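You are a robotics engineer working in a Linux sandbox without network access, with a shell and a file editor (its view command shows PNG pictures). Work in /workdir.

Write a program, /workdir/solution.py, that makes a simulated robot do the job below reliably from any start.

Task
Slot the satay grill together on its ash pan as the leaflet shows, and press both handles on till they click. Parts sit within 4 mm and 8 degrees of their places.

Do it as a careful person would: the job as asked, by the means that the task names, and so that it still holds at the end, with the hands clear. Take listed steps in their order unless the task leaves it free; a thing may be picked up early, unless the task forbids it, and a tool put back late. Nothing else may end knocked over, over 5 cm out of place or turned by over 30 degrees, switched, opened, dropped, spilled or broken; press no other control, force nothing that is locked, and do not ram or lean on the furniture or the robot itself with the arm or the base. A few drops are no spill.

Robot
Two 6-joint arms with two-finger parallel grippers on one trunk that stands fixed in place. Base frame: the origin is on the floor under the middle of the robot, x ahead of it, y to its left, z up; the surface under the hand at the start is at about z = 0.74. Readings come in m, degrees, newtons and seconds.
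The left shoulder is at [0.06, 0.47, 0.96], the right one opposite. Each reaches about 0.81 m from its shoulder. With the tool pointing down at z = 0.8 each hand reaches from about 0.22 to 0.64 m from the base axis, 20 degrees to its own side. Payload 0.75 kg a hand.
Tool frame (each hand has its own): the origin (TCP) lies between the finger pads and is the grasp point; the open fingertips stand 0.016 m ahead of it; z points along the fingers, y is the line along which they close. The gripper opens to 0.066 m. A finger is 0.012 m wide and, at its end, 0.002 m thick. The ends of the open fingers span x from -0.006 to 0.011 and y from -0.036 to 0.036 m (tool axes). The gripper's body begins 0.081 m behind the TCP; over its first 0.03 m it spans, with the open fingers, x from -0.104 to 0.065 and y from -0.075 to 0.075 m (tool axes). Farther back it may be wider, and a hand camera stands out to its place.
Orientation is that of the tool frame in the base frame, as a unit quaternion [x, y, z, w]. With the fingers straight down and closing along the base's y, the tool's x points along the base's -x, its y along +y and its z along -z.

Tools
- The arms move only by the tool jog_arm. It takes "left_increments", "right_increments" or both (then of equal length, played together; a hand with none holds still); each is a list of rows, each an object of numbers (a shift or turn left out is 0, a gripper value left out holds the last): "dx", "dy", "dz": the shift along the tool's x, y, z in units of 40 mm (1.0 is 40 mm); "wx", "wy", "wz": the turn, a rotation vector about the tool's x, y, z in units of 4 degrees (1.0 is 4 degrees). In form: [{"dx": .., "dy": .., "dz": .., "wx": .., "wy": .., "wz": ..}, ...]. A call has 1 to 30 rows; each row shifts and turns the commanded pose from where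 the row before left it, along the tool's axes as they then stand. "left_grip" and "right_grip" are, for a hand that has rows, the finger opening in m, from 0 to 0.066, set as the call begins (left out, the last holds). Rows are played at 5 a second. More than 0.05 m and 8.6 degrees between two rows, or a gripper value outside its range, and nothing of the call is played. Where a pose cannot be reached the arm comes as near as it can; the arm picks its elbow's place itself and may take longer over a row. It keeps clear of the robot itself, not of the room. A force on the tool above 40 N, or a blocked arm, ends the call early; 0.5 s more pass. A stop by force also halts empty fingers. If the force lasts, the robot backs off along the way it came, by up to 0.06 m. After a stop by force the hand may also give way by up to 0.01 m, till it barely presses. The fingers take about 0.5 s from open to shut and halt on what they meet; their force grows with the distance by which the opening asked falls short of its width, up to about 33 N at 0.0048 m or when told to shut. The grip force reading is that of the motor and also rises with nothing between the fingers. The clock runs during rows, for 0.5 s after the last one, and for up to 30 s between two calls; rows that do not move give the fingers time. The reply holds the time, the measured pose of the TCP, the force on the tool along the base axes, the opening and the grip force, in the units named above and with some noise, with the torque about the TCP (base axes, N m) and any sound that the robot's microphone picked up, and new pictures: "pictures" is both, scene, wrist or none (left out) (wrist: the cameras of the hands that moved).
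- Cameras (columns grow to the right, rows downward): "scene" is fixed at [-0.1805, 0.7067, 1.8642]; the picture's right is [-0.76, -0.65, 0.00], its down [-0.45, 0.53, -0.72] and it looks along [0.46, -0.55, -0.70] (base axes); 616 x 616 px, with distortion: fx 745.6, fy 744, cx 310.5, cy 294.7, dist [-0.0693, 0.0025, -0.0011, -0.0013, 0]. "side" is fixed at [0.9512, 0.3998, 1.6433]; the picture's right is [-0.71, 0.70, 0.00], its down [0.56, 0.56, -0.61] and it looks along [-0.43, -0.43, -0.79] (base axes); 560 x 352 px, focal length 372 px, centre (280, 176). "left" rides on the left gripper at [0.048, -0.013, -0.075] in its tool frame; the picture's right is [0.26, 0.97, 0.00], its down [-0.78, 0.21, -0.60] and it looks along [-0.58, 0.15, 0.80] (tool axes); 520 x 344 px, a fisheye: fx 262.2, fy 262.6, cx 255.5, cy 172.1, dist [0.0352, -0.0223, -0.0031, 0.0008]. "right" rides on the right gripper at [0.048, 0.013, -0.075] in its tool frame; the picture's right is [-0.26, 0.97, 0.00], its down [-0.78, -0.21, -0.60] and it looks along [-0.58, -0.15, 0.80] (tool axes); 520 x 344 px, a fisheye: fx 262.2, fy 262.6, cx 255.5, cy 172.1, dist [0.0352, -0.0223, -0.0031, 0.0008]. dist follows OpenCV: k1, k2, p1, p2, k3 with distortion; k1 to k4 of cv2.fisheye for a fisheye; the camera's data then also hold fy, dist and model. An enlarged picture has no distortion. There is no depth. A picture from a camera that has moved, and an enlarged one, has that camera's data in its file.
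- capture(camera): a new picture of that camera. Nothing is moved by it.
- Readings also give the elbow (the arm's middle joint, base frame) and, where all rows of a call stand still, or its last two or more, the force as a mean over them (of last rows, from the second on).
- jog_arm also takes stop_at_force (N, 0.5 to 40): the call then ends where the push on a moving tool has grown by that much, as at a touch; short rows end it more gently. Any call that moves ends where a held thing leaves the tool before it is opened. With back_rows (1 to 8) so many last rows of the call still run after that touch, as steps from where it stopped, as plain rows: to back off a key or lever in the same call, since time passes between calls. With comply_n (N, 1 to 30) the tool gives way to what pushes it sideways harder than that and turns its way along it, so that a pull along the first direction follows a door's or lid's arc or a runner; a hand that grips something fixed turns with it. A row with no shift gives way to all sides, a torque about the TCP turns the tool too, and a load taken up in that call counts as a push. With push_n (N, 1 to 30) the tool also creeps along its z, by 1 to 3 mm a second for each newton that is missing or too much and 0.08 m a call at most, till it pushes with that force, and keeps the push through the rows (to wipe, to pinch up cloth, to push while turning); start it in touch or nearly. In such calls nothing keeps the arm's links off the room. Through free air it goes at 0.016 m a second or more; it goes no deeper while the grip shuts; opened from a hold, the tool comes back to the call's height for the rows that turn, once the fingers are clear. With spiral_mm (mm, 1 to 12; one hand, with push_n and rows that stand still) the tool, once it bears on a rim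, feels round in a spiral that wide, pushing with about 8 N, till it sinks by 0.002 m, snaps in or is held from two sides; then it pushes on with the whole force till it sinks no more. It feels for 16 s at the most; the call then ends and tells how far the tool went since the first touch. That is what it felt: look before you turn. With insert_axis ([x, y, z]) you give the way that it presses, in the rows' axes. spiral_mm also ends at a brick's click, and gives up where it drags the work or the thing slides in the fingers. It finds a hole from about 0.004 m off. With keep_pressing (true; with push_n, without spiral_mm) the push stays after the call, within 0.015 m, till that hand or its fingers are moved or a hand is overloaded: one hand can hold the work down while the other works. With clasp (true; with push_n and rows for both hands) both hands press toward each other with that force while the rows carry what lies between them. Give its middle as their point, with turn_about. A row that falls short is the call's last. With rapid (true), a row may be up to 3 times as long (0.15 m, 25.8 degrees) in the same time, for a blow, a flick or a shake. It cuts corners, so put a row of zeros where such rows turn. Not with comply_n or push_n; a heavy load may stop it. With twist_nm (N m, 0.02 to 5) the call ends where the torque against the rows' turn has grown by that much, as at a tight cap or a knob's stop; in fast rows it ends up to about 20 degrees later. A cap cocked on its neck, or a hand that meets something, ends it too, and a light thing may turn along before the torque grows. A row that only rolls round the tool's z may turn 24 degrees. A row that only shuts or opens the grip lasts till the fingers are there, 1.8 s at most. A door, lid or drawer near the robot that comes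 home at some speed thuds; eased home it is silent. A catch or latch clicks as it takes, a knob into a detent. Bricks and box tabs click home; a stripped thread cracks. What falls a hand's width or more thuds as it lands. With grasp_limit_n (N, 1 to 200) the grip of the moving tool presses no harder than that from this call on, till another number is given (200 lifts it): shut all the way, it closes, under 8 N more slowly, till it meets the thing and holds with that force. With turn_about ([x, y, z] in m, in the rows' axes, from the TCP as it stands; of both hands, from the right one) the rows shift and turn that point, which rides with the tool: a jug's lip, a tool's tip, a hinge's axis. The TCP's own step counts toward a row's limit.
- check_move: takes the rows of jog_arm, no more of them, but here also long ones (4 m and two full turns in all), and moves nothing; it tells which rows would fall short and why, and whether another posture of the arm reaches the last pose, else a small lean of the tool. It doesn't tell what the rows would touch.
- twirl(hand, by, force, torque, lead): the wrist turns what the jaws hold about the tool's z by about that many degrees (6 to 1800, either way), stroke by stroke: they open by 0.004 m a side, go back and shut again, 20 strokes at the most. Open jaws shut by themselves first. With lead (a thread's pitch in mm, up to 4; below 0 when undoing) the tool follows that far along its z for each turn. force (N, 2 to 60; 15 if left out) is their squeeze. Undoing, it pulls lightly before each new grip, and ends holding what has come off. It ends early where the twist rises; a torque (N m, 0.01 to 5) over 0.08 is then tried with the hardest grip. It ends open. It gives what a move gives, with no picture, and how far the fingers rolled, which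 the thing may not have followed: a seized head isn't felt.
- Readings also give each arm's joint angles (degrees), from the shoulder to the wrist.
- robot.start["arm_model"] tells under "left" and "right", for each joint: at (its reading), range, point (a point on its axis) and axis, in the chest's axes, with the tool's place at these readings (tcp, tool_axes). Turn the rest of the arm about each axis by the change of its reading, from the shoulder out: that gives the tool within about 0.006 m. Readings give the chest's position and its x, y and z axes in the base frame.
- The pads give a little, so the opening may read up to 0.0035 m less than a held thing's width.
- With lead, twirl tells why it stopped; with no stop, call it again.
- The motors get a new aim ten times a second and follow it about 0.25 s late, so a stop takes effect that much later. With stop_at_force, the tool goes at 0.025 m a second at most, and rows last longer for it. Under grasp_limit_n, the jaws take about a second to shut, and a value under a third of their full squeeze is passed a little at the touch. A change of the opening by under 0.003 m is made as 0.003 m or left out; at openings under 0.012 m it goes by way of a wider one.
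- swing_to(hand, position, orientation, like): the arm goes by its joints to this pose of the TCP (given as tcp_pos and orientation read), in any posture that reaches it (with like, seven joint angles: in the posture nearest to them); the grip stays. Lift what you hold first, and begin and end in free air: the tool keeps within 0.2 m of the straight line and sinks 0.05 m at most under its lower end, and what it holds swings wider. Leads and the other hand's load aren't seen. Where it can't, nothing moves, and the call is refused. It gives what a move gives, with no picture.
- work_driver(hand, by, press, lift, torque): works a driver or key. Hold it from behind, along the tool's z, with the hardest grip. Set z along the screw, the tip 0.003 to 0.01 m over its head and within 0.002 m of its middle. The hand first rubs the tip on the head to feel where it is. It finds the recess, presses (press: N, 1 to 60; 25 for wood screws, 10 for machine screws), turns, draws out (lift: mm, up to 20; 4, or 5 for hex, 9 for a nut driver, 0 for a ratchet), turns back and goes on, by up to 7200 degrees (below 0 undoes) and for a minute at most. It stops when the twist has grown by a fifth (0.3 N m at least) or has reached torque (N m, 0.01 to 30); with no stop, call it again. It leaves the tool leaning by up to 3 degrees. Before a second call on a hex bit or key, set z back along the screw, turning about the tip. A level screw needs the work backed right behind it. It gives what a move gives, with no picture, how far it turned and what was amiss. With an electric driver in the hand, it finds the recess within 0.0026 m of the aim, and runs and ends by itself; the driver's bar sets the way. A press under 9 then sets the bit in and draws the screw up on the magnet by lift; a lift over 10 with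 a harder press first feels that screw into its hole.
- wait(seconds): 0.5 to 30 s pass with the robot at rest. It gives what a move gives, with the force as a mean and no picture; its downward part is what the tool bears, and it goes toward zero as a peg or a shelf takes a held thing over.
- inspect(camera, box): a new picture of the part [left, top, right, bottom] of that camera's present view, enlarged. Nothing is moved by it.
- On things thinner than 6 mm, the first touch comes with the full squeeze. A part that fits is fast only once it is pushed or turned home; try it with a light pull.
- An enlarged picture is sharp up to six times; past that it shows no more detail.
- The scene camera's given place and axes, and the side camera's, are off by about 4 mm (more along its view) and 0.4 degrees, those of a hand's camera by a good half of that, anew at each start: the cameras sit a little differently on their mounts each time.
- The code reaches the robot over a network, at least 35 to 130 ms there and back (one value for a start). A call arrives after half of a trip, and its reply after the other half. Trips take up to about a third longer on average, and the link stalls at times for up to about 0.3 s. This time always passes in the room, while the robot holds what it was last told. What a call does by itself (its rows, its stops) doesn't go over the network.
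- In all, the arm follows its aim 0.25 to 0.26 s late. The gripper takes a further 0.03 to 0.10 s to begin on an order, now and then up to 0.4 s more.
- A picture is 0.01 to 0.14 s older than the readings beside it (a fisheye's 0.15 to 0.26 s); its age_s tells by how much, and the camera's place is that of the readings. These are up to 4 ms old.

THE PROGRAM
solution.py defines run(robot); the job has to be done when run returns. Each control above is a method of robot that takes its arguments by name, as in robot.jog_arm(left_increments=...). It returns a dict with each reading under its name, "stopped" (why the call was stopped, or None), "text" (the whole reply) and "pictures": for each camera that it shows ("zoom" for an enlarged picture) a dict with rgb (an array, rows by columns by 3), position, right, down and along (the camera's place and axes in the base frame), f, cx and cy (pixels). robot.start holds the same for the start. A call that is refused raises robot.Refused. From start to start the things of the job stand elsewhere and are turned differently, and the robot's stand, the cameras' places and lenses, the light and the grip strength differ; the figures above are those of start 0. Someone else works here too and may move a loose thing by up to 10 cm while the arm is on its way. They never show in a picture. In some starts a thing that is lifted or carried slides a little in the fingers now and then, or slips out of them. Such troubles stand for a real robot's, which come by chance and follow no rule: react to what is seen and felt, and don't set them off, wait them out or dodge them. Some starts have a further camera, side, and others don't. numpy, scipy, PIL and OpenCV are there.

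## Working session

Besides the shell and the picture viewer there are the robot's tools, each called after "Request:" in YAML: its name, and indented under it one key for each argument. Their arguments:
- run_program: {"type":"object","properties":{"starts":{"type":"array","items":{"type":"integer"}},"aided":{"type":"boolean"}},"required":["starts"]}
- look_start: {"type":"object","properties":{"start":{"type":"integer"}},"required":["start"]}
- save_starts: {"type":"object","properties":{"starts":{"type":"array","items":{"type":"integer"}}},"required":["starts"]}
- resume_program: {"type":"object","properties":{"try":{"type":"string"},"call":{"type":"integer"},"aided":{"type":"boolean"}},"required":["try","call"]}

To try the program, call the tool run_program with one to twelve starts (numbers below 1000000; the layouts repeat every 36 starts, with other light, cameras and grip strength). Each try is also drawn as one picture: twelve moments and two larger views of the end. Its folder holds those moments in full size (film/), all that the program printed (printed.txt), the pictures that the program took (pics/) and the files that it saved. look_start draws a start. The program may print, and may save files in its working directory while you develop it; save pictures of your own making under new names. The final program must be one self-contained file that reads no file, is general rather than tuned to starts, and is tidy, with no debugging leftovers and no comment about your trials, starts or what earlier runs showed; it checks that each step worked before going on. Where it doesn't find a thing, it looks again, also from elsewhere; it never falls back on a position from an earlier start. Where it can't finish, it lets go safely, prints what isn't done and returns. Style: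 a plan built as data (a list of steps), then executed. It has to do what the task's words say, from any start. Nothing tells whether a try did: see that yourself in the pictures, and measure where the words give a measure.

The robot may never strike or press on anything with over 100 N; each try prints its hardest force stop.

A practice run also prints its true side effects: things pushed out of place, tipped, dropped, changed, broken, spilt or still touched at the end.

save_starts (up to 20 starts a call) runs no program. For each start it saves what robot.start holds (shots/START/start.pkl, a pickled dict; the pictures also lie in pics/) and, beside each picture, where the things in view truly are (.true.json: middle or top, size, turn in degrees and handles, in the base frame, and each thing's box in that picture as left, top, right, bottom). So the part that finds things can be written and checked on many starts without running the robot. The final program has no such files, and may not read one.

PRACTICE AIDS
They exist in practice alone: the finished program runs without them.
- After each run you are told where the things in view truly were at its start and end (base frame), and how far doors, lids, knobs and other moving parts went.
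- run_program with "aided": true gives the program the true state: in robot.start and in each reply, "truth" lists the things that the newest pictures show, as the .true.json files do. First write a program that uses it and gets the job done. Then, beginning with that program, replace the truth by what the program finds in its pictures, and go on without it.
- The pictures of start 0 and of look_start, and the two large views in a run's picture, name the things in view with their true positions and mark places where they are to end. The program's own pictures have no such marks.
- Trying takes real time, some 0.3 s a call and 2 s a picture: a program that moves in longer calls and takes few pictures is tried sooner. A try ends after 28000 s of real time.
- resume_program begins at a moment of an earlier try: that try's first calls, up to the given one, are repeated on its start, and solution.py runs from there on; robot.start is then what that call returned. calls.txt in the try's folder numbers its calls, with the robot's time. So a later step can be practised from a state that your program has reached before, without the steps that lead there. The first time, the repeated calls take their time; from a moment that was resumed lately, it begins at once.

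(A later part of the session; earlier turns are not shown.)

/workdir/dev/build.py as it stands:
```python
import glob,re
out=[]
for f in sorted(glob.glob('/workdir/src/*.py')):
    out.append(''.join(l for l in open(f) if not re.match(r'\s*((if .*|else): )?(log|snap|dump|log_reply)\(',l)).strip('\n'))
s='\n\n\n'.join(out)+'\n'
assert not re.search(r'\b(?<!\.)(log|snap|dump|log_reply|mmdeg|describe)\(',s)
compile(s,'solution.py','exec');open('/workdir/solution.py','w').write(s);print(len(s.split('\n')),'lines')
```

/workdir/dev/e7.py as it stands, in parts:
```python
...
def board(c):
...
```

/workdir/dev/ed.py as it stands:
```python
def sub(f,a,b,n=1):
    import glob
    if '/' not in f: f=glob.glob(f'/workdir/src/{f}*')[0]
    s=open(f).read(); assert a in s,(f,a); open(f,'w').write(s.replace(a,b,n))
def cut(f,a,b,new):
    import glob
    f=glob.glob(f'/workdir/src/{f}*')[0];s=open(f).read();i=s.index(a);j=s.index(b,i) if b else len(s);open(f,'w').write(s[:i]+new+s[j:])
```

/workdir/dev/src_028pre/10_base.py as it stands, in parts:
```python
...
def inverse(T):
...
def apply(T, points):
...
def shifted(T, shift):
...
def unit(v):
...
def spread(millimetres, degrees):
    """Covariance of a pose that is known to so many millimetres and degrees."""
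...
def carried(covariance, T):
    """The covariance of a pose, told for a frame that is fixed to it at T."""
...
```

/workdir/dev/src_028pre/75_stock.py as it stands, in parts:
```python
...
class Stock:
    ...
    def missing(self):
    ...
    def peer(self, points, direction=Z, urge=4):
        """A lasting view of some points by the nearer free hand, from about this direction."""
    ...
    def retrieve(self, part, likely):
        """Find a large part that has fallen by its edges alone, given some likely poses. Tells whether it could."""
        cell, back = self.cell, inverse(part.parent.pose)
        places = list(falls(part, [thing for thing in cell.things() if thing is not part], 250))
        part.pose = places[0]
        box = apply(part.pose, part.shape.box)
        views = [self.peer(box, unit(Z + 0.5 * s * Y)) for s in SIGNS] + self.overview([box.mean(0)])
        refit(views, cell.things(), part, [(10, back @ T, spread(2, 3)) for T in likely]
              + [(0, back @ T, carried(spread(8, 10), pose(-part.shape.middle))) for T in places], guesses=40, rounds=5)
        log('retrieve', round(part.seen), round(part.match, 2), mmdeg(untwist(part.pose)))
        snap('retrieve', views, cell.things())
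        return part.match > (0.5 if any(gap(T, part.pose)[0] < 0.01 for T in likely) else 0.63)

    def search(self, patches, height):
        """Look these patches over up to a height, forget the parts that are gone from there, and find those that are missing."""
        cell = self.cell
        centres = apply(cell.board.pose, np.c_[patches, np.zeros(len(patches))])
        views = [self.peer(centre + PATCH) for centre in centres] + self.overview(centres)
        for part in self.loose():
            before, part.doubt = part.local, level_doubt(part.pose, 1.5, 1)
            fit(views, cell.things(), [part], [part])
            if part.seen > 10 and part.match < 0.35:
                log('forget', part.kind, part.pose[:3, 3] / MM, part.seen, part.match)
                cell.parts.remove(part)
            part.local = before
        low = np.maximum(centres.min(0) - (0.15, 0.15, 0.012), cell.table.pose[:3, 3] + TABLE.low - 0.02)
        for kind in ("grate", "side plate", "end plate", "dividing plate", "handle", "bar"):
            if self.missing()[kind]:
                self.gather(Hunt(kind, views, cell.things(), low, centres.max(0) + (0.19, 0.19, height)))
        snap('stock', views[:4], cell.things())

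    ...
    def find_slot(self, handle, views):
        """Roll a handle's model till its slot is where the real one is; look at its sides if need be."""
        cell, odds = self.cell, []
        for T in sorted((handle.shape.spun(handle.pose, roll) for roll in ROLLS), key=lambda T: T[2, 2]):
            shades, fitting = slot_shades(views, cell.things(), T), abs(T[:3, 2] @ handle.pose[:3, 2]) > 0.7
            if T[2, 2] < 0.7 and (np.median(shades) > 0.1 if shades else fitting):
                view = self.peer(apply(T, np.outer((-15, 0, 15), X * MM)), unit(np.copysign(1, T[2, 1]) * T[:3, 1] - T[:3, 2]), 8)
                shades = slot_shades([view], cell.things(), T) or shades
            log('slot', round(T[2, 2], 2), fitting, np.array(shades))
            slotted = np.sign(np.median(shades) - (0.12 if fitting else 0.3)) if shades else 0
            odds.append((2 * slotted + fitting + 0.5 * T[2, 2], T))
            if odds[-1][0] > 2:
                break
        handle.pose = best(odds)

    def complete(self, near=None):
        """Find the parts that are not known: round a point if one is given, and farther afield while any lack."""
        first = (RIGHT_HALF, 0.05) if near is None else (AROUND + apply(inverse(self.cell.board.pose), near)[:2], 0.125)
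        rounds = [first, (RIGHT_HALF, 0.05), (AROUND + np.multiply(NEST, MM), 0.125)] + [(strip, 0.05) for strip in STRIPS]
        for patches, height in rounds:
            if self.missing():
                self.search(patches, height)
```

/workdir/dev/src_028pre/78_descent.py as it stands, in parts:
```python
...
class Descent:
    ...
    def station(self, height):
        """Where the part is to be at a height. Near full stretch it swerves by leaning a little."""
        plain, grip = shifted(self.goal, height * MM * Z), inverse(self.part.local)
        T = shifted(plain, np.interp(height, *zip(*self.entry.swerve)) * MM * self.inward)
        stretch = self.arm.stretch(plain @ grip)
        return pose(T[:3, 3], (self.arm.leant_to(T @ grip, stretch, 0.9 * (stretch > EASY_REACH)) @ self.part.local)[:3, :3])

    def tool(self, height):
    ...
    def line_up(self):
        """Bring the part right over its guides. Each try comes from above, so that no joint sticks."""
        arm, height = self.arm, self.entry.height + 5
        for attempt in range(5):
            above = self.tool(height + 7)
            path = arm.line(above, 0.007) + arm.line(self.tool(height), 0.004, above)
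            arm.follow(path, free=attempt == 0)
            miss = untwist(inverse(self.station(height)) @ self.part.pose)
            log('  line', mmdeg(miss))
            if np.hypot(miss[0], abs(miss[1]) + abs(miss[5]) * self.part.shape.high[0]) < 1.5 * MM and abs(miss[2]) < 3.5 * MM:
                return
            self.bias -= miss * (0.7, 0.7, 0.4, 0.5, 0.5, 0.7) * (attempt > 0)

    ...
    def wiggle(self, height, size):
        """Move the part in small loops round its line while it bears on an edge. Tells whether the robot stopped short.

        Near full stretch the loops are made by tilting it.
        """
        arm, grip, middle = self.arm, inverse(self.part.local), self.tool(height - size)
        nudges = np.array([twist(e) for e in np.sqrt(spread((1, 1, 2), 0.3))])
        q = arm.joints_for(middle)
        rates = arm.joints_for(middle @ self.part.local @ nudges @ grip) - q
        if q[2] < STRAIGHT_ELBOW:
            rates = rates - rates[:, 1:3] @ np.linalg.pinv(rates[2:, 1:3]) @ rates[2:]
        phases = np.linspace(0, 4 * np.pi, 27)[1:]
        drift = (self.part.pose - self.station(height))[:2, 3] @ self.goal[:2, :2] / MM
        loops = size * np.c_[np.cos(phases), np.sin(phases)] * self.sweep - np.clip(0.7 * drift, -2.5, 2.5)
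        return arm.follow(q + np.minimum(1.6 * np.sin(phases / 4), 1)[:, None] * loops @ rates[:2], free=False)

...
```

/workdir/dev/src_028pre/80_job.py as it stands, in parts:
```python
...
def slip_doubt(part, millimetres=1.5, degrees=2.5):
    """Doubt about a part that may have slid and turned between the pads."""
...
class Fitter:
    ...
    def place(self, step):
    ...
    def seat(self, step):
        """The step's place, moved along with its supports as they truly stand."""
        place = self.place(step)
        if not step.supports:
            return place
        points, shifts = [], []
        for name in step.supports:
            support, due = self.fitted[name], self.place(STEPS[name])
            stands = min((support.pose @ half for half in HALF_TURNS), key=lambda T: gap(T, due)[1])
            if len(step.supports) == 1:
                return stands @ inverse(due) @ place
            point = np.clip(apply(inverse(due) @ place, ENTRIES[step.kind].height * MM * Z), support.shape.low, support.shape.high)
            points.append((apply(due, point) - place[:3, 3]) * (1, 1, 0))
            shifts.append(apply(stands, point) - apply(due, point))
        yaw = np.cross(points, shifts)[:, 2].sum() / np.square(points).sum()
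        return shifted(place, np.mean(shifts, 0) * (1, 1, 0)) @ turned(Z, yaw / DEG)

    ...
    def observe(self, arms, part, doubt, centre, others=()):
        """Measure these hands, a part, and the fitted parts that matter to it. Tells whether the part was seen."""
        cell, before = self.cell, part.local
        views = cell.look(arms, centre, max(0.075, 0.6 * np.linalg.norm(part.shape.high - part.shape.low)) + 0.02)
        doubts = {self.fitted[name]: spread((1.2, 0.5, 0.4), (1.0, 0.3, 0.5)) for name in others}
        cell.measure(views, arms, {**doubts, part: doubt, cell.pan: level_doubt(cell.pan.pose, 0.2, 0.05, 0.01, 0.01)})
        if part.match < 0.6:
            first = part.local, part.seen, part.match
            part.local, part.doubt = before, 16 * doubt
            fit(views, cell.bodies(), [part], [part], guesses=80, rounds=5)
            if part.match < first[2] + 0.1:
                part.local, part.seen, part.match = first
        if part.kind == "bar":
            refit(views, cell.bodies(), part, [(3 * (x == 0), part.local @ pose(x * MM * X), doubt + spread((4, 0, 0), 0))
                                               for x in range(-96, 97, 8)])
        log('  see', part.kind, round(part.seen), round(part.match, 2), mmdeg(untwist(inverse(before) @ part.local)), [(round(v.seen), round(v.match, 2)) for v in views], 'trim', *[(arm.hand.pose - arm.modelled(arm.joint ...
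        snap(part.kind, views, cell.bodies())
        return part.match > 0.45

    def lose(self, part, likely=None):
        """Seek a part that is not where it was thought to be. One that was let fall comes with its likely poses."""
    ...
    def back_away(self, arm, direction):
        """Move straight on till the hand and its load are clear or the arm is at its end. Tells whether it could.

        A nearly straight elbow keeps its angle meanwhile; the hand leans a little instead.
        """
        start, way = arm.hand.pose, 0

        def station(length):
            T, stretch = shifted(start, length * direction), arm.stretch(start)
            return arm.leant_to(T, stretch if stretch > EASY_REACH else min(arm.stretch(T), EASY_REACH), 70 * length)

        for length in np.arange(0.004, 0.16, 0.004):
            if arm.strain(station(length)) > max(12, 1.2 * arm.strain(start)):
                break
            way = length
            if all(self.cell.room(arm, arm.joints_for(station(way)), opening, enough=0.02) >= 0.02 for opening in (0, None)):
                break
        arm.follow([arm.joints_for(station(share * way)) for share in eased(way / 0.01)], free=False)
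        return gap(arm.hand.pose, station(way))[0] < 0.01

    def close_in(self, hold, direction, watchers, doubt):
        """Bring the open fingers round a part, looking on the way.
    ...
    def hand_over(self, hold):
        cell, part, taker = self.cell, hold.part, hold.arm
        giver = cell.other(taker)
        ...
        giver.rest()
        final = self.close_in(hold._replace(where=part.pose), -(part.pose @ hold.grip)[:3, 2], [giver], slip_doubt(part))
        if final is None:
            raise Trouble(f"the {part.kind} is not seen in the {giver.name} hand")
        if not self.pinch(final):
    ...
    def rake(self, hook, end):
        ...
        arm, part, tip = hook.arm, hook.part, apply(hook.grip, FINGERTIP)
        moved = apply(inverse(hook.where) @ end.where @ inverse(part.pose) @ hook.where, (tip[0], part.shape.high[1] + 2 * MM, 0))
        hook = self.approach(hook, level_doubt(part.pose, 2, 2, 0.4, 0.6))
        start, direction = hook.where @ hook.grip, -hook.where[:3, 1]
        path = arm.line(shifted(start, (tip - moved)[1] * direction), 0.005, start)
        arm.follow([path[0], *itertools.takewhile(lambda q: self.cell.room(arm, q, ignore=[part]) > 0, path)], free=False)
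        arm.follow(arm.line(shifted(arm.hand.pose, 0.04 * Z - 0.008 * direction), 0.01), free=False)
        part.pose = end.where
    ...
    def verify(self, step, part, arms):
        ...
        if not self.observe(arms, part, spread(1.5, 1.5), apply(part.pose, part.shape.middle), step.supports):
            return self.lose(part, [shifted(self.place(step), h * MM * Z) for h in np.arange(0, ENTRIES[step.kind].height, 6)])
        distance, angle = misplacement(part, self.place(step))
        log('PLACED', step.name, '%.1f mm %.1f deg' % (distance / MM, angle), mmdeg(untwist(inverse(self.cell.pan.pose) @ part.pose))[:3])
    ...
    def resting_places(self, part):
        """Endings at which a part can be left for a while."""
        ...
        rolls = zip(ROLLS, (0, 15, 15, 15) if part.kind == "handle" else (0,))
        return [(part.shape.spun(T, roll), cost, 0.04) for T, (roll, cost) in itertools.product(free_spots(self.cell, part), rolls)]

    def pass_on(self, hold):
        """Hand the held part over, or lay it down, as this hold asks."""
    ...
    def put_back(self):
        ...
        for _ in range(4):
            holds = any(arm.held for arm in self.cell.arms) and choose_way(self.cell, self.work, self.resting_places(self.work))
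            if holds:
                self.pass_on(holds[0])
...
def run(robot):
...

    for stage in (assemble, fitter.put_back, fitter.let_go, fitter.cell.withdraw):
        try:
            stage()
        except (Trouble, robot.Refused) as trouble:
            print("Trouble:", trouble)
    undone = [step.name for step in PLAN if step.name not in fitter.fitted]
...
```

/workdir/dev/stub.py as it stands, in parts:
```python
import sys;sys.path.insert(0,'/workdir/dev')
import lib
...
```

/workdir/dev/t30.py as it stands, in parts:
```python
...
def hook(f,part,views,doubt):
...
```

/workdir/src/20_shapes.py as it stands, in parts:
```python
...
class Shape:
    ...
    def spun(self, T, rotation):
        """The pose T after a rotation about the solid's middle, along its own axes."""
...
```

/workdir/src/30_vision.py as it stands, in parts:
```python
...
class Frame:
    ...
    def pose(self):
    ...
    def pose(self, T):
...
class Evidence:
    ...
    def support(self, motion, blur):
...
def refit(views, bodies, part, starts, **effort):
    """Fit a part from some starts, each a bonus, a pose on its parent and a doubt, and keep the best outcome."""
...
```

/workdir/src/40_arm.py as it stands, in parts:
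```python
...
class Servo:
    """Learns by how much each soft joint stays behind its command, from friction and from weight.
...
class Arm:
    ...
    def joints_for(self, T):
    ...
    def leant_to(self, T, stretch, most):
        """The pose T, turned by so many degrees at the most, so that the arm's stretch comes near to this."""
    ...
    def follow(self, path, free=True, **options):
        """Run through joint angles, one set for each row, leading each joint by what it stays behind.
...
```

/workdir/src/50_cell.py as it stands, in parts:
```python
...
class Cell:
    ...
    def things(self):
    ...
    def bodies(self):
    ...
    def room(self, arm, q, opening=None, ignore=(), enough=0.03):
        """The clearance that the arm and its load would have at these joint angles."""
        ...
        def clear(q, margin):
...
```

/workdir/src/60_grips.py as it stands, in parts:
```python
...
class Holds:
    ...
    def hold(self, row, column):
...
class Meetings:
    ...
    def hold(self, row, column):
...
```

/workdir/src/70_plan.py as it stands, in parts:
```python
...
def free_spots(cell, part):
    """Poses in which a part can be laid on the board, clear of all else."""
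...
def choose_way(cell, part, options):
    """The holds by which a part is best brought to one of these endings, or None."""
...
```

```bash
cd /workdir && cat > /tmp/e4.py <<'EOF'
import sys; sys.path.insert(0,'/workdir/dev')
from ed import *
sub('75','''        refit(views, cell.things(), part, [(10, back @ T, spread(2, 3)) for T in likely]
              + [(0, back @ T, carried(spread(8, 10), pose(-part.shape.middle))) for T in places], guesses=40, rounds=5)
''','''        starts = [(10, back @ T, spread(2, 3)) for T in likely]
        starts += [(0, back @ T, carried(spread(8, 10), pose(-part.shape.middle))) for T in places]
        refit(views, cell.things(), part, starts, guesses=40, rounds=5)
''')
sub('75','''"""Look these patches over up to a height, forget the parts that are gone from there, and find those that are missing."""''',
 '''"""Look these patches over up to a height, forget the parts that are gone, and find those that are missing."""''')
sub('75','''                view = self.peer(apply(T, np.outer((-15, 0, 15), X * MM)), unit(np.copysign(1, T[2, 1]) * T[:3, 1] - T[:3, 2]), 8)
''','''                direction = unit(np.copysign(1, T[2, 1]) * T[:3, 1] - T[:3, 2])
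                view = self.peer(apply(T, np.outer((-15, 0, 15), X * MM)), direction, 8)
''')
sub('75','''        first = (RIGHT_HALF, 0.05) if near is None else (AROUND + apply(inverse(self.cell.board.pose), near)[:2], 0.125)
        rounds = [first, (RIGHT_HALF, 0.05), (AROUND + np.multiply(NEST, MM), 0.125)] + [(strip, 0.05) for strip in STRIPS]
        for patches, height in rounds:
''','''        usual, pan = (RIGHT_HALF, 0.05), (AROUND + np.multiply(NEST, MM), 0.125)
        first = usual if near is None else (AROUND + apply(inverse(self.cell.board.pose), near)[:2], 0.125)
        for patches, height in [first, usual, pan] + [(strip, 0.05) for strip in STRIPS]:
''')
sub('78','''        return pose(T[:3, 3], (self.arm.leant_to(T @ grip, stretch, 0.9 * (stretch > EASY_REACH)) @ self.part.local)[:3, :3])
''','''        leaning = self.arm.leant_to(T @ grip, stretch, 0.9 * (stretch > EASY_REACH)) @ self.part.local
        return pose(T[:3, 3], leaning[:3, :3])
''')
sub('78','''            if np.hypot(miss[0], abs(miss[1]) + abs(miss[5]) * self.part.shape.high[0]) < 1.5 * MM and abs(miss[2]) < 3.5 * MM:
''','''            across = abs(miss[1]) + abs(miss[5]) * self.part.shape.high[0]
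            if np.hypot(miss[0], across) < 1.5 * MM and abs(miss[2]) < 3.5 * MM:
''')
sub('78','''        """Move the part in small loops round its line while it bears on an edge. Tells whether the robot stopped short.

        Near full stretch the loops are made by tilting it.
''','''        """Move the part in small loops round its line while it bears on an edge.

        Near full stretch the loops are made by tilting it. Tells whether the robot stopped short.
''')
sub('80','''            point = np.clip(apply(inverse(due) @ place, ENTRIES[step.kind].height * MM * Z), support.shape.low, support.shape.high)
''','''            mouth = apply(inverse(due) @ place, ENTRIES[step.kind].height * MM * Z)
            point = np.clip(mouth, support.shape.low, support.shape.high)
''')
sub('80','''            refit(views, cell.bodies(), part, [(3 * (x == 0), part.local @ pose(x * MM * X), doubt + spread((4, 0, 0), 0))
                                               for x in range(-96, 97, 8)])
''','''            lengthwise = doubt + spread((4, 0, 0), 0)
            starts = [(3 * (x == 0), part.local @ pose(x * MM * X), lengthwise) for x in range(-96, 97, 8)]
            refit(views, cell.bodies(), part, starts)
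''')
sub('80','''            way = length
            if all(self.cell.room(arm, arm.joints_for(station(way)), opening, enough=0.02) >= 0.02 for opening in (0, None)):
''','''            way, q = length, arm.joints_for(station(length))
            if all(self.cell.room(arm, q, opening, enough=0.02) >= 0.02 for opening in (0, None)):
''')
sub('80','''        final = self.close_in(hold._replace(where=part.pose), -(part.pose @ hold.grip)[:3, 2], [giver], slip_doubt(part))
''','''        hold = hold._replace(where=part.pose)
        final = self.close_in(hold, -(hold.where @ hold.grip)[:3, 2], [giver], slip_doubt(part))
''')
sub('80','''        moved = apply(inverse(hook.where) @ end.where @ inverse(part.pose) @ hook.where, (tip[0], part.shape.high[1] + 2 * MM, 0))
''','''        motion = inverse(hook.where) @ end.where @ inverse(part.pose) @ hook.where
        moved = apply(motion, (tip[0], part.shape.high[1] + 2 * MM, 0))
''')
sub('80','''        arm.follow([path[0], *itertools.takewhile(lambda q: self.cell.room(arm, q, ignore=[part]) > 0, path)], free=False)
''','''        clear = itertools.takewhile(lambda q: self.cell.room(arm, q, ignore=[part]) > 0, path)
        arm.follow([path[0], *clear], free=False)
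''')
sub('80','''            return self.lose(part, [shifted(self.place(step), h * MM * Z) for h in np.arange(0, ENTRIES[step.kind].height, 6)])
''','''            heights = np.arange(0, ENTRIES[step.kind].height, 6) * MM
            return self.lose(part, [shifted(self.place(step), height * Z) for height in heights])
''')
sub('80','''        return [(part.shape.spun(T, roll), cost, 0.04) for T, (roll, cost) in itertools.product(free_spots(self.cell, part), rolls)]
''','''        return [(part.shape.spun(T, roll), cost, 0.04)
                for T, (roll, cost) in itertools.product(free_spots(self.cell, part), rolls)]
''')
sub('80','''            holds = any(arm.held for arm in self.cell.arms) and choose_way(self.cell, self.work, self.resting_places(self.work))
''','''            holding = any(arm.held for arm in self.cell.arms)
            holds = holding and choose_way(self.cell, self.work, self.resting_places(self.work))
''')
sub('80','''    for stage in (assemble, fitter.put_back, fitter.let_go, fitter.cell.withdraw):
        try:
            stage()
        except (Trouble, robot.Refused) as trouble:
''','''    # Whatever stops one stage, the later ones still leave the hands empty and clear.
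    for stage in (assemble, fitter.put_back, fitter.let_go, fitter.cell.withdraw):
        try:
            stage()
        except Exception as trouble:
            log('FAILED', __import__('traceback').format_exc())
''')
EOF
python3 /tmp/e4.py; python3 dev/build.py; python3 dev/chk.py; grep -n -i -E "start [0-9]|trial|run[s ]|debug|todo|truth" solution.py | head -20; cat dev/stub.py
```

```text
2447 lines
unused {'__init__', '_'}
undefined set()
attrs never read set()
confirm unused {'row', 'column'} undefined set()
long 0 120
138:        runs = [run for k in range(len(self.corners)) for edge in EDGES for run in self._runs(k, *edge)]
139:        self.point, self.step, self.sides, self.index, self.room = map(np.concatenate, zip(*runs))
140:        self.edge = np.repeat(np.arange(len(runs)), [len(run[0]) for run in runs])
156:    def _runs(self, k, i, j, a, b):
671:        """The best pose by colour that a round of random trials comes to, and its merit."""
695:    def trial(self, T):
706:    def best_trial(self, T):
707:        return max((self.trial(self.shape.spun(T, move)) for move in ALIKE[self.kind]), key=lambda trial: trial[0])
718:        score, part = self.best_trial(T)
721:            score, part = self.best_trial(part.pose)
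1024:        """Run through joint angles, one set for each row, leading each joint by what it stays behind.
1232:            trial = Frame(pose((x, y, TABLE.high[2])), self.table, LEAFLET, spread((20, 20, 2), (0.2, 0.5, 6)))
1233:            found.append((fit(views, others + [trial], [trial]), trial.local))
import sys;sys.path.insert(0,'/workdir/dev')
import lib
run=lib.wrap(lib.run)
```

```bash
cd /workdir && rm -rf dev/src_028pre && cp -r src dev/src_028 && cp solution.py dev/solution_028.py && df -h /workdir | tail -1 && du -sh runs && python3 -c "
import time;t=time.time();import solution;print(time.time()-t);import numpy as np;s=solution.Servo();print(s.state.round(3),np.sqrt(np.diag(s.doubt))[6:].round(3))"
```

```text
/dev/vda        252G   18G   64G  22% /
16G	runs
0.9244105815887451
[0.    0.    0.    0.    0.    0.    0.15  1.15  0.4   0.17  0.22  0.17
 0.    0.    0.    0.    0.    0.    0.    0.3   0.2   0.6   0.6   0.6
 2.8   2.5   1.1   1.    0.085] [0.04  0.15  0.08  0.05  0.05  0.05  0.05  0.05  0.05  0.05  0.05  0.05
 0.    0.08  0.1   0.3   0.3   0.3   0.5   1.5   0.5   2.    0.025]
```

Request:
run_program:
  starts: [145,147,148,150,153,154,155,157,161,166]

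```text
start 145: the program ran to its end; ended at 1118 s after 711 calls; force stops 0; side effects: none; picture: runs/028_start145/film.png
truly, at the start (base frame, m): end plate middle [0.44, 0.18, 0.802], turned -90.0 degrees; end plate middle [0.44, 0.32, 0.802], turned -90.0 degrees; dividing plate middle [0.44, 0.25, 0.781], turned -90.0 degrees; side plate middle [0.622, 0.265, 0.784], turned -90.0 degrees; side plate middle [0.562, 0.265, 0.784], turned -90.0 degrees; charcoal grate middle [0.584, -0.23, 0.773], turned -70.0 degrees; charcoal grate middle [0.548, -0.408, 0.773], turned -2.0 degrees; grill bar middle [0.444, -0.193, 0.754], turned -90.0 degrees; grill bar middle [0.333, -0.402, 0.744], turned -179.0 degrees; grill bar middle [0.444, -0.269, 0.754], turned -90.0 degrees; grill bar middle [0.444, -0.307, 0.754], turned -90.0 degrees; grill bar middle [0.623, -0.392, 0.754], turned 6.0 degrees; wooden handle middle [0.334, -0.294, 0.759], turned 71.0 degrees; wooden handle middle [0.408, -0.433, 0.762], turned 175.0 degrees; grill kitting board middle [0.51, -0.025, 0.753], turned -90.0 degrees; ash pan middle [0.525, -0.025, 0.76], turned -90.0 degrees
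truly, at the end (base frame, m): end plate middle [0.525, -0.125, 0.808], turned 90.0 degrees; end plate middle [0.526, 0.075, 0.808], turned 90.0 degrees; dividing plate middle [0.525, -0.025, 0.787], turned -90.0 degrees; side plate middle [0.479, -0.025, 0.806], turned -90.0 degrees; side plate middle [0.572, -0.025, 0.806], turned -90.0 degrees; charcoal grate middle [0.525, 0.024, 0.779], turned -90.0 degrees; charcoal grate middle [0.526, -0.076, 0.779], turned -90.0 degrees; grill bar middle [0.526, 0.046, 0.839], turned 90.0 degrees; grill bar middle [0.526, -0.097, 0.839], turned -90.0 degrees; grill bar middle [0.526, 0.011, 0.839], turned -90.0 degrees; grill bar middle [0.526, -0.025, 0.839], turned 90.0 degrees; grill bar middle [0.524, -0.061, 0.839], turned -90.0 degrees; wooden handle middle [0.526, 0.075, 0.856], turned -92.0 degrees; wooden handle middle [0.525, -0.125, 0.856], turned 89.0 degrees
The grill is together and both handles have clicked.

start 147: the program ran to its end; ended at 1182 s after 783 calls; force stops 1, the hardest at 40 N; side effects: none; picture: runs/028_start147/film.png
truly, at the start (base frame, m): end plate middle [0.49, 0.18, 0.802], turned -90.0 degrees; end plate middle [0.49, 0.32, 0.802], turned -90.0 degrees; dividing plate middle [0.49, 0.25, 0.781], turned -90.0 degrees; side plate middle [0.672, 0.265, 0.784], turned -90.0 degrees; side plate middle [0.612, 0.265, 0.784], turned -90.0 degrees; charcoal grate middle [0.614, -0.24, 0.773], turned -113.0 degrees; charcoal grate middle [0.686, -0.397, 0.773], turned -73.0 degrees; grill bar middle [0.456, -0.19, 0.754], turned 36.0 degrees; grill bar middle [0.719, -0.201, 0.754], turned -3.0 degrees; grill bar middle [0.476, -0.28, 0.754], turned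 -88.0 degrees; grill bar middle [0.447, -0.305, 0.754], turned 89.0 degrees; grill bar middle [0.494, -0.345, 0.754], turned -90.0 degrees; wooden handle middle [0.56, -0.423, 0.762], turned 111.0 degrees; wooden handle middle [0.458, -0.469, 0.759], turned -30.0 degrees; grill kitting board middle [0.56, -0.025, 0.753], turned -90.0 degrees; ash pan middle [0.575, -0.025, 0.76], turned -90.0 degrees
truly, at the end (base frame, m): end plate middle [0.529, 0.075, 0.808], turned -85.0 degrees; end plate middle [0.546, -0.125, 0.808], turned -85.0 degrees; dividing plate middle [0.537, -0.025, 0.787], turned 95.0 degrees; side plate middle [0.49, -0.029, 0.806], turned -85.0 degrees; side plate middle [0.585, -0.02, 0.806], turned -85.0 degrees; charcoal grate middle [0.541, -0.075, 0.779], turned -85.0 degrees; charcoal grate middle [0.531, 0.025, 0.779], turned -85.0 degrees; grill bar middle [0.533, 0.011, 0.839], turned 95.0 degrees; grill bar middle [0.545, -0.096, 0.839], turned -85.0 degrees; grill bar middle [0.531, 0.047, 0.839], turned -85.0 degrees; grill bar middle [0.54, -0.061, 0.839], turned -85.0 degrees; grill bar middle [0.537, -0.025, 0.839], turned 95.0 degrees; wooden handle middle [0.546, -0.125, 0.856], turned 95.0 degrees; wooden handle middle [0.529, 0.075, 0.856], turned 95.0 degrees
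Trying the far side plate again: the side plate has slid in the fingers.
Trying the right grate again: the grate has slid in the fingers.
The grill is together and both handles have clicked.

start 148: the program ran to its end; ended at 1256 s after 794 calls; force stops 0; side effects: none; picture: runs/028_start148/film.png
truly, at the start (base frame, m): end plate middle [0.49, 0.18, 0.802], turned -90.0 degrees; end plate middle [0.49, 0.32, 0.802], turned -90.0 degrees; dividing plate middle [0.49, 0.25, 0.781], turned -90.0 degrees; side plate middle [0.672, 0.265, 0.784], turned -90.0 degrees; side plate middle [0.612, 0.265, 0.784], turned -90.0 degrees; charcoal grate middle [0.679, -0.257, 0.773], turned -172.0 degrees; charcoal grate middle [0.648, -0.37, 0.773], turned -90.0 degrees; grill bar middle [0.627, -0.465, 0.751], turned -72.0 degrees; grill bar middle [0.436, -0.184, 0.754], turned 26.0 degrees; grill bar middle [0.494, -0.269, 0.754], turned -90.0 degrees; grill bar middle [0.494, -0.307, 0.754], turned -90.0 degrees; grill bar middle [0.458, -0.347, 0.754], turned 104.0 degrees; wooden handle middle [0.517, -0.437, 0.762], turned -26.0 degrees; wooden handle middle [0.443, -0.468, 0.759], turned 179.0 degrees; grill kitting board middle [0.56, -0.025, 0.753], turned -90.0 degrees; ash pan middle [0.575, -0.025, 0.76], turned -90.0 degrees
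truly, at the end (base frame, m): end plate middle [0.532, 0.073, 0.808], turned -86.0 degrees; end plate middle [0.546, -0.126, 0.808], turned -86.0 degrees; dividing plate middle [0.539, -0.026, 0.787], turned 94.0 degrees; side plate middle [0.492, -0.03, 0.806], turned -86.0 degrees; side plate middle [0.586, -0.023, 0.806], turned -86.0 degrees; charcoal grate middle [0.542, -0.077, 0.779], turned -86.0 degrees; charcoal grate middle [0.534, 0.022, 0.779], turned -86.0 degrees; grill bar middle [0.546, -0.098, 0.839], turned -175.0 degrees; grill bar middle [0.536, 0.01, 0.839], turned 94.0 degrees; grill bar middle [0.538, -0.026, 0.839], turned 94.0 degrees; grill bar middle [0.542, -0.062, 0.839], turned 94.0 degrees; grill bar middle [0.534, 0.046, 0.839], turned 94.0 degrees; wooden handle middle [0.546, -0.126, 0.856], turned -86.0 degrees; wooden handle middle [0.532, 0.073, 0.856], turned -86.0 degrees
Trying the outer right bar again: the bar has slid in the fingers.
The grill is together and both handles have clicked.

start 150: the program ran to its end; ended at 1356 s after 831 calls; force stops 1, the hardest at 40 N; side effects: none; picture: runs/028_start150/film.png
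truly, at the start (base frame, m): end plate middle [0.49, 0.18, 0.802], turned -90.0 degrees; end plate middle [0.49, 0.32, 0.802], turned -90.0 degrees; dividing plate middle [0.49, 0.25, 0.781], turned -90.0 degrees; side plate middle [0.672, 0.265, 0.784], turned -90.0 degrees; side plate middle [0.612, 0.265, 0.784], turned -90.0 degrees; charcoal grate middle [0.648, -0.24, 0.773], turned -90.0 degrees; charcoal grate middle [0.721, -0.434, 0.769], turned -119.0 degrees; grill bar middle [0.528, -0.258, 0.754], turned -95.0 degrees; grill bar middle [0.494, -0.231, 0.754], turned -90.0 degrees; grill bar middle [0.381, -0.257, 0.744], turned -8.0 degrees; grill bar middle [0.494, -0.307, 0.754], turned -90.0 degrees; grill bar middle [0.494, -0.345, 0.754], turned -90.0 degrees; wooden handle middle [0.524, -0.468, 0.759], turned -147.0 degrees; wooden handle middle [0.603, -0.368, 0.762], turned 164.0 degrees; grill kitting board middle [0.56, -0.025, 0.753], turned -90.0 degrees; ash pan middle [0.575, -0.025, 0.76], turned -90.0 degrees
truly, at the end (base frame, m): end plate middle [0.534, 0.073, 0.808], turned -86.0 degrees; end plate middle [0.548, -0.126, 0.808], turned -86.0 degrees; dividing plate middle [0.542, -0.026, 0.787], turned 94.0 degrees; side plate middle [0.494, -0.03, 0.806], turned -86.0 degrees; side plate middle [0.588, -0.023, 0.806], turned -86.0 degrees; charcoal grate middle [0.545, -0.077, 0.779], turned -86.0 degrees; charcoal grate middle [0.536, 0.024, 0.779], turned -86.0 degrees; grill bar middle [0.536, 0.045, 0.839], turned -86.0 degrees; grill bar middle [0.543, -0.062, 0.839], turned -86.0 degrees; grill bar middle [0.546, -0.098, 0.839], turned -71.0 degrees; grill bar middle [0.538, 0.009, 0.839], turned -86.0 degrees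; grill bar middle [0.542, -0.026, 0.839], turned 94.0 degrees; wooden handle middle [0.534, 0.073, 0.856], turned -86.0 degrees; wooden handle middle [0.548, -0.126, 0.856], turned 94.0 degrees
Trying the dividing plate again: the dividing plate slipped out of the left hand.
Trying the left grate again: the right arm is held up.
The grill is together and both handles have clicked.

start 153: the program ran to its end; ended at 1096 s after 701 calls; force stops 0; side effects: none; picture: runs/028_start153/film.png
truly, at the start (base frame, m): end plate middle [0.44, 0.18, 0.802], turned -90.0 degrees; end plate middle [0.44, 0.32, 0.802], turned -90.0 degrees; dividing plate middle [0.44, 0.25, 0.781], turned -90.0 degrees; side plate middle [0.622, 0.265, 0.784], turned -90.0 degrees; side plate middle [0.562, 0.265, 0.784], turned -90.0 degrees; charcoal grate middle [0.588, -0.286, 0.773], turned 93.0 degrees; charcoal grate middle [0.637, -0.455, 0.769], turned 53.0 degrees; grill bar middle [0.444, -0.193, 0.754], turned -90.0 degrees; grill bar middle [0.435, -0.443, 0.754], turned -129.0 degrees; grill bar middle [0.333, -0.257, 0.744], turned -5.0 degrees; grill bar middle [0.344, -0.452, 0.744], turned -176.0 degrees; grill bar middle [0.439, -0.306, 0.754], turned 98.0 degrees; wooden handle middle [0.686, -0.29, 0.759], turned 64.0 degrees; wooden handle middle [0.58, -0.197, 0.762], turned 114.0 degrees; grill kitting board middle [0.51, -0.025, 0.753], turned -90.0 degrees; ash pan middle [0.525, -0.025, 0.76], turned -90.0 degrees
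truly, at the end (base frame, m): end plate middle [0.525, -0.125, 0.808], turned 90.0 degrees; end plate middle [0.526, 0.075, 0.808], turned 90.0 degrees; dividing plate middle [0.525, -0.025, 0.787], turned 90.0 degrees; side plate middle [0.478, -0.025, 0.806], turned -90.0 degrees; side plate middle [0.572, -0.025, 0.806], turned -90.0 degrees; charcoal grate middle [0.526, -0.076, 0.779], turned 90.0 degrees; charcoal grate middle [0.525, 0.024, 0.779], turned 89.0 degrees; grill bar middle [0.526, 0.047, 0.839], turned 90.0 degrees; grill bar middle [0.526, 0.011, 0.839], turned -90.0 degrees; grill bar middle [0.524, -0.097, 0.839], turned -75.0 degrees; grill bar middle [0.526, -0.061, 0.839], turned 90.0 degrees; grill bar middle [0.524, -0.025, 0.839], turned -90.0 degrees; wooden handle middle [0.526, 0.075, 0.856], turned -89.0 degrees; wooden handle middle [0.525, -0.125, 0.856], turned 90.0 degrees
Trying the outer left bar again: the bar slipped out of the right hand.
Trying the outer left bar again: the bar slipped out of the right hand.
The grill is together and both handles have clicked.

start 154: the program ran to its end; ended at 1014 s after 668 calls; force stops 0; side effects: none; picture: runs/028_start154/film.png
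truly, at the start (base frame, m): end plate middle [0.39, 0.18, 0.802], turned -90.0 degrees; end plate middle [0.39, 0.32, 0.802], turned -90.0 degrees; dividing plate middle [0.39, 0.25, 0.781], turned -90.0 degrees; side plate middle [0.572, 0.265, 0.784], turned -90.0 degrees; side plate middle [0.512, 0.265, 0.784], turned -90.0 degrees; charcoal grate middle [0.548, -0.24, 0.773], turned -90.0 degrees; charcoal grate middle [0.549, -0.466, 0.769], turned -171.0 degrees; grill bar middle [0.288, -0.293, 0.744], turned 178.0 degrees; grill bar middle [0.301, -0.444, 0.754], turned -44.0 degrees; grill bar middle [0.394, -0.269, 0.754], turned -90.0 degrees; grill bar middle [0.396, -0.201, 0.754], turned -96.0 degrees; grill bar middle [0.635, -0.402, 0.744], turned -177.0 degrees; wooden handle middle [0.412, -0.372, 0.762], turned 96.0 degrees; wooden handle middle [0.342, -0.34, 0.762], turned 175.0 degrees; ash pan middle [0.475, -0.025, 0.76], turned -90.0 degrees; grill kitting board middle [0.46, -0.025, 0.753], turned -90.0 degrees
truly, at the end (base frame, m): end plate middle [0.475, 0.075, 0.808], turned 90.0 degrees; end plate middle [0.475, -0.125, 0.808], turned -90.0 degrees; dividing plate middle [0.475, -0.025, 0.787], turned -90.0 degrees; side plate middle [0.521, -0.025, 0.806], turned -90.0 degrees; side plate middle [0.427, -0.025, 0.806], turned 90.0 degrees; charcoal grate middle [0.476, -0.076, 0.779], turned -90.0 degrees; charcoal grate middle [0.475, 0.025, 0.779], turned 90.0 degrees; grill bar middle [0.475, -0.061, 0.839], turned 90.0 degrees; grill bar middle [0.474, 0.01, 0.839], turned 90.0 degrees; grill bar middle [0.475, -0.025, 0.839], turned 90.0 degrees; grill bar middle [0.474, 0.047, 0.839], turned -90.0 degrees; grill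 bar middle [0.475, -0.097, 0.839], turned 90.0 degrees; wooden handle middle [0.475, 0.075, 0.856], turned 90.0 degrees; wooden handle middle [0.475, -0.125, 0.856], turned 90.0 degrees; green work t-shirt middle [0.643, 0.542, 0.784], its own corners (two of the hem, then the upper outer ends) [[0.737, 0.55, 0.743], [0.633, 0.524, 0.742], [0.724, 0.671, 0.752], [0.712, 0.483, 0.741]], the middle of its top edge [0.533, 0.574, 0.745], 12% lying open
The grill is together and both handles have clicked.

start 155: the program ran to its end; ended at 1023 s after 660 calls; force stops 0; side effects: none; picture: runs/028_start155/film.png
truly, at the start (base frame, m): end plate middle [0.44, 0.18, 0.802], turned -90.0 degrees; end plate middle [0.44, 0.32, 0.802], turned -90.0 degrees; dividing plate middle [0.44, 0.25, 0.781], turned -90.0 degrees; side plate middle [0.622, 0.265, 0.784], turned -90.0 degrees; side plate middle [0.562, 0.265, 0.784], turned -90.0 degrees; charcoal grate middle [0.598, -0.24, 0.773], turned -90.0 degrees; charcoal grate middle [0.648, -0.361, 0.773], turned 151.0 degrees; grill bar middle [0.335, -0.412, 0.744], turned -1.0 degrees; grill bar middle [0.525, -0.468, 0.752], turned -162.0 degrees; grill bar middle [0.353, -0.18, 0.754], turned 170.0 degrees; grill bar middle [0.39, -0.282, 0.754], turned 87.0 degrees; grill bar middle [0.444, -0.345, 0.754], turned -90.0 degrees; wooden handle middle [0.483, -0.296, 0.762], turned -173.0 degrees; wooden handle middle [0.403, -0.414, 0.762], turned 175.0 degrees; grill kitting board middle [0.51, -0.025, 0.753], turned -90.0 degrees; ash pan middle [0.525, -0.025, 0.76], turned -90.0 degrees
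truly, at the end (base frame, m): end plate middle [0.525, 0.075, 0.808], turned -90.0 degrees; end plate middle [0.525, -0.125, 0.808], turned -90.0 degrees; dividing plate middle [0.525, -0.025, 0.787], turned 90.0 degrees; side plate middle [0.478, -0.025, 0.806], turned -90.0 degrees; side plate middle [0.572, -0.025, 0.806], turned -90.0 degrees; charcoal grate middle [0.525, 0.024, 0.779], turned -90.0 degrees; charcoal grate middle [0.525, -0.076, 0.779], turned 90.0 degrees; grill bar middle [0.526, -0.097, 0.839], turned 90.0 degrees; grill bar middle [0.526, -0.061, 0.839], turned -90.0 degrees; grill bar middle [0.526, 0.011, 0.839], turned 90.0 degrees; grill bar middle [0.526, -0.025, 0.839], turned -90.0 degrees; grill bar middle [0.527, 0.047, 0.839], turned 90.0 degrees; wooden handle middle [0.525, -0.125, 0.856], turned 90.0 degrees; wooden handle middle [0.525, 0.075, 0.856], turned 90.0 degrees
The grill is together and both handles have clicked.

start 157: the program ran to its end; ended at 1158 s after 756 calls; force stops 0; side effects: none; picture: runs/028_start157/film.png
truly, at the start (base frame, m): end plate middle [0.44, 0.18, 0.802], turned -90.0 degrees; end plate middle [0.44, 0.32, 0.802], turned -90.0 degrees; dividing plate middle [0.44, 0.25, 0.781], turned -90.0 degrees; side plate middle [0.622, 0.265, 0.784], turned -90.0 degrees; side plate middle [0.562, 0.265, 0.784], turned -90.0 degrees; charcoal grate middle [0.626, -0.262, 0.773], turned 18.0 degrees; charcoal grate middle [0.608, -0.422, 0.773], turned -78.0 degrees; grill bar middle [0.335, -0.447, 0.75], turned -18.0 degrees; grill bar middle [0.41, -0.357, 0.754], turned -92.0 degrees; grill bar middle [0.444, -0.269, 0.754], turned -90.0 degrees; grill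 bar middle [0.328, -0.256, 0.744], turned -174.0 degrees; grill bar middle [0.36, -0.146, 0.754], turned 74.0 degrees; wooden handle middle [0.485, -0.48, 0.751], turned -154.0 degrees; wooden handle middle [0.414, -0.41, 0.762], turned 0.0 degrees; grill kitting board middle [0.51, -0.025, 0.753], turned -90.0 degrees; ash pan middle [0.525, -0.025, 0.76], turned -90.0 degrees
truly, at the end (base frame, m): end plate middle [0.525, -0.125, 0.808], turned 90.0 degrees; end plate middle [0.526, 0.075, 0.808], turned 90.0 degrees; dividing plate middle [0.526, -0.025, 0.787], turned -90.0 degrees; side plate middle [0.478, -0.025, 0.806], turned -90.0 degrees; side plate middle [0.573, -0.025, 0.806], turned -90.0 degrees; charcoal grate middle [0.527, 0.024, 0.779], turned 90.0 degrees; charcoal grate middle [0.525, -0.076, 0.779], turned -90.0 degrees; grill bar middle [0.525, 0.047, 0.839], turned -90.0 degrees; grill bar middle [0.526, -0.061, 0.839], turned 90.0 degrees; grill bar middle [0.524, -0.025, 0.839], turned 89.0 degrees; grill bar middle [0.525, -0.097, 0.839], turned -90.0 degrees; grill bar middle [0.526, 0.011, 0.839], turned 90.0 degrees; wooden handle middle [0.526, 0.075, 0.856], turned 90.0 degrees; wooden handle middle [0.525, -0.125, 0.856], turned -90.0 degrees
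Trying the far side plate again: the side plate does not come loose.
Trying the far side plate again: the side plate does not come loose.
Trying the middle bar again: the bar has slid in the fingers.
The grill is together and both handles have clicked.

start 161: the program ran to its end; ended at 1090 s after 691 calls; force stops 1, the hardest at 40 N; side effects: none; picture: runs/028_start161/film.png
truly, at the start (base frame, m): end plate middle [0.44, 0.18, 0.802], turned -90.0 degrees; end plate middle [0.44, 0.32, 0.802], turned -90.0 degrees; dividing plate middle [0.44, 0.25, 0.781], turned -90.0 degrees; side plate middle [0.622, 0.265, 0.784], turned -90.0 degrees; side plate middle [0.562, 0.265, 0.784], turned -90.0 degrees; charcoal grate middle [0.598, -0.24, 0.773], turned -90.0 degrees; charcoal grate middle [0.598, -0.37, 0.773], turned -90.0 degrees; grill bar middle [0.444, -0.193, 0.754], turned -90.0 degrees; grill bar middle [0.341, -0.256, 0.751], turned -23.0 degrees; grill bar middle [0.444, -0.269, 0.754], turned -90.0 degrees; grill bar middle [0.576, -0.458, 0.753], turned 72.0 degrees; grill bar middle [0.444, -0.345, 0.754], turned -90.0 degrees; wooden handle middle [0.366, -0.467, 0.759], turned -52.0 degrees; wooden handle middle [0.316, -0.375, 0.751], turned -178.0 degrees; grill kitting board middle [0.51, -0.025, 0.753], turned -90.0 degrees; ash pan middle [0.525, -0.025, 0.76], turned -90.0 degrees
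truly, at the end (base frame, m): end plate middle [0.525, 0.074, 0.808], turned 90.0 degrees; end plate middle [0.524, -0.126, 0.808], turned -90.0 degrees; dividing plate middle [0.524, -0.026, 0.787], turned -90.0 degrees; side plate middle [0.477, -0.026, 0.806], turned -90.0 degrees; side plate middle [0.572, -0.026, 0.806], turned -90.0 degrees; charcoal grate middle [0.523, 0.023, 0.779], turned -90.0 degrees; charcoal grate middle [0.524, -0.075, 0.779], turned -90.0 degrees; grill bar middle [0.525, 0.046, 0.839], turned 90.0 degrees; grill bar middle [0.523, -0.062, 0.839], turned 90.0 degrees; grill bar middle [0.525, 0.01, 0.839], turned -90.0 degrees; grill bar middle [0.524, -0.098, 0.839], turned -90.0 degrees; grill bar middle [0.523, -0.026, 0.839], turned 90.0 degrees; wooden handle middle [0.524, -0.126, 0.856], turned 89.0 degrees; wooden handle middle [0.525, 0.074, 0.856], turned 89.0 degrees
The grill is together and both handles have clicked.

start 166: the program ran to its end; ended at 1046 s after 716 calls; force stops 1, the hardest at 40 N; side effects: none; picture: runs/028_start166/film.png
truly, at the start (base frame, m): end plate middle [0.49, 0.13, 0.802], turned -90.0 degrees; end plate middle [0.49, 0.27, 0.802], turned -90.0 degrees; dividing plate middle [0.49, 0.2, 0.781], turned -90.0 degrees; side plate middle [0.672, 0.215, 0.784], turned -90.0 degrees; side plate middle [0.612, 0.215, 0.784], turned -90.0 degrees; charcoal grate middle [0.648, -0.29, 0.773], turned -90.0 degrees; charcoal grate middle [0.669, -0.467, 0.773], turned -37.0 degrees; grill bar middle [0.494, -0.243, 0.754], turned -90.0 degrees; grill bar middle [0.425, -0.5, 0.754], turned -170.0 degrees; grill bar middle [0.507, -0.318, 0.754], turned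 73.0 degrees; grill bar middle [0.519, -0.478, 0.754], turned -109.0 degrees; grill bar middle [0.494, -0.395, 0.754], turned -90.0 degrees; wooden handle middle [0.403, -0.284, 0.762], turned 8.0 degrees; wooden handle middle [0.616, -0.37, 0.762], turned 73.0 degrees; ash pan middle [0.575, -0.075, 0.76], turned -90.0 degrees; grill kitting board middle [0.56, -0.075, 0.753], turned -90.0 degrees
truly, at the end (base frame, m): end plate middle [0.54, 0.025, 0.808], turned -87.0 degrees; end plate middle [0.553, -0.174, 0.808], turned 93.0 degrees; dividing plate middle [0.547, -0.074, 0.787], turned 93.0 degrees; side plate middle [0.499, -0.077, 0.806], turned -86.0 degrees; side plate middle [0.593, -0.072, 0.806], turned -86.0 degrees; charcoal grate middle [0.542, -0.025, 0.779], turned 93.0 degrees; charcoal grate middle [0.549, -0.124, 0.779], turned -87.0 degrees; grill bar middle [0.552, -0.146, 0.839], turned -87.0 degrees; grill bar middle [0.543, -0.039, 0.839], turned -87.0 degrees; grill bar middle [0.542, -0.003, 0.839], turned 93.0 degrees; grill bar middle [0.548, -0.11, 0.839], turned 93.0 degrees; grill bar middle [0.547, -0.074, 0.839], turned 93.0 degrees; wooden handle middle [0.553, -0.174, 0.856], turned -86.0 degrees; wooden handle middle [0.54, 0.025, 0.856], turned 93.0 degrees
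Trying the near side plate again: the side plate does not come loose.
The grill is together and both handles have clicked.
```

```bash
cd /workdir; ls runs/028_start150 | head; wc -l runs/028_start150/calls.txt; head -c 900 runs/028_start150/calls.txt; for r in 147 150 161 166; do echo == $r; grep -n -i "stop" runs/028_start$r/calls.txt | cut -c1-300; done
```

```text
calls.txt
film
film.png
pics
printed.txt
solution.py
831 runs/028_start150/calls.txt
1 5.3 s jog_arm
2 6.9 s jog_arm
3 7.0 s capture
4 7.2 s capture
5 10.2 s inspect
6 10.3 s inspect
7 10.5 s inspect
8 10.7 s inspect
9 10.9 s inspect
10 11.0 s inspect
11 14.1 s jog_arm
12 14.2 s capture
13 15.5 s jog_arm
14 15.7 s capture
15 18.0 s jog_arm
16 18.1 s capture
17 21.8 s jog_arm
18 21.9 s capture
19 24.6 s jog_arm
20 24.7 s capture
21 31.3 s jog_arm
22 31.4 s capture
23 37.8 s jog_arm
24 40.0 s jog_arm
25 40.2 s capture
26 41.5 s jog_arm
27 41.6 s capture
28 44.0 s jog_arm
29 44.1 s capture
30 47.8 s jog_arm
31 47.9 s capture
32 50.6 s jog_arm
33 50.8 s capture
34 55.3 s jog_arm
35 55.4 s capture
36 59.7 s jog_arm
37 62.4 s jog_arm
38 63.3 s jog_arm
39 63.4 s capture
40 66.8 s jog_arm
41 67.8 s jog_arm
42 68.0 s capture
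43 70.3 s jog_arm
44 71.1 s jog_arm
45 71.3 s capture
46 73.6 s jog_arm
47 74.5 s jog_arm
48 74.6 s capture
49 77.5 s jog_arm
50 77.7 s inspect
51 77.8 s ins== 147
== 150
== 161
== 166
```

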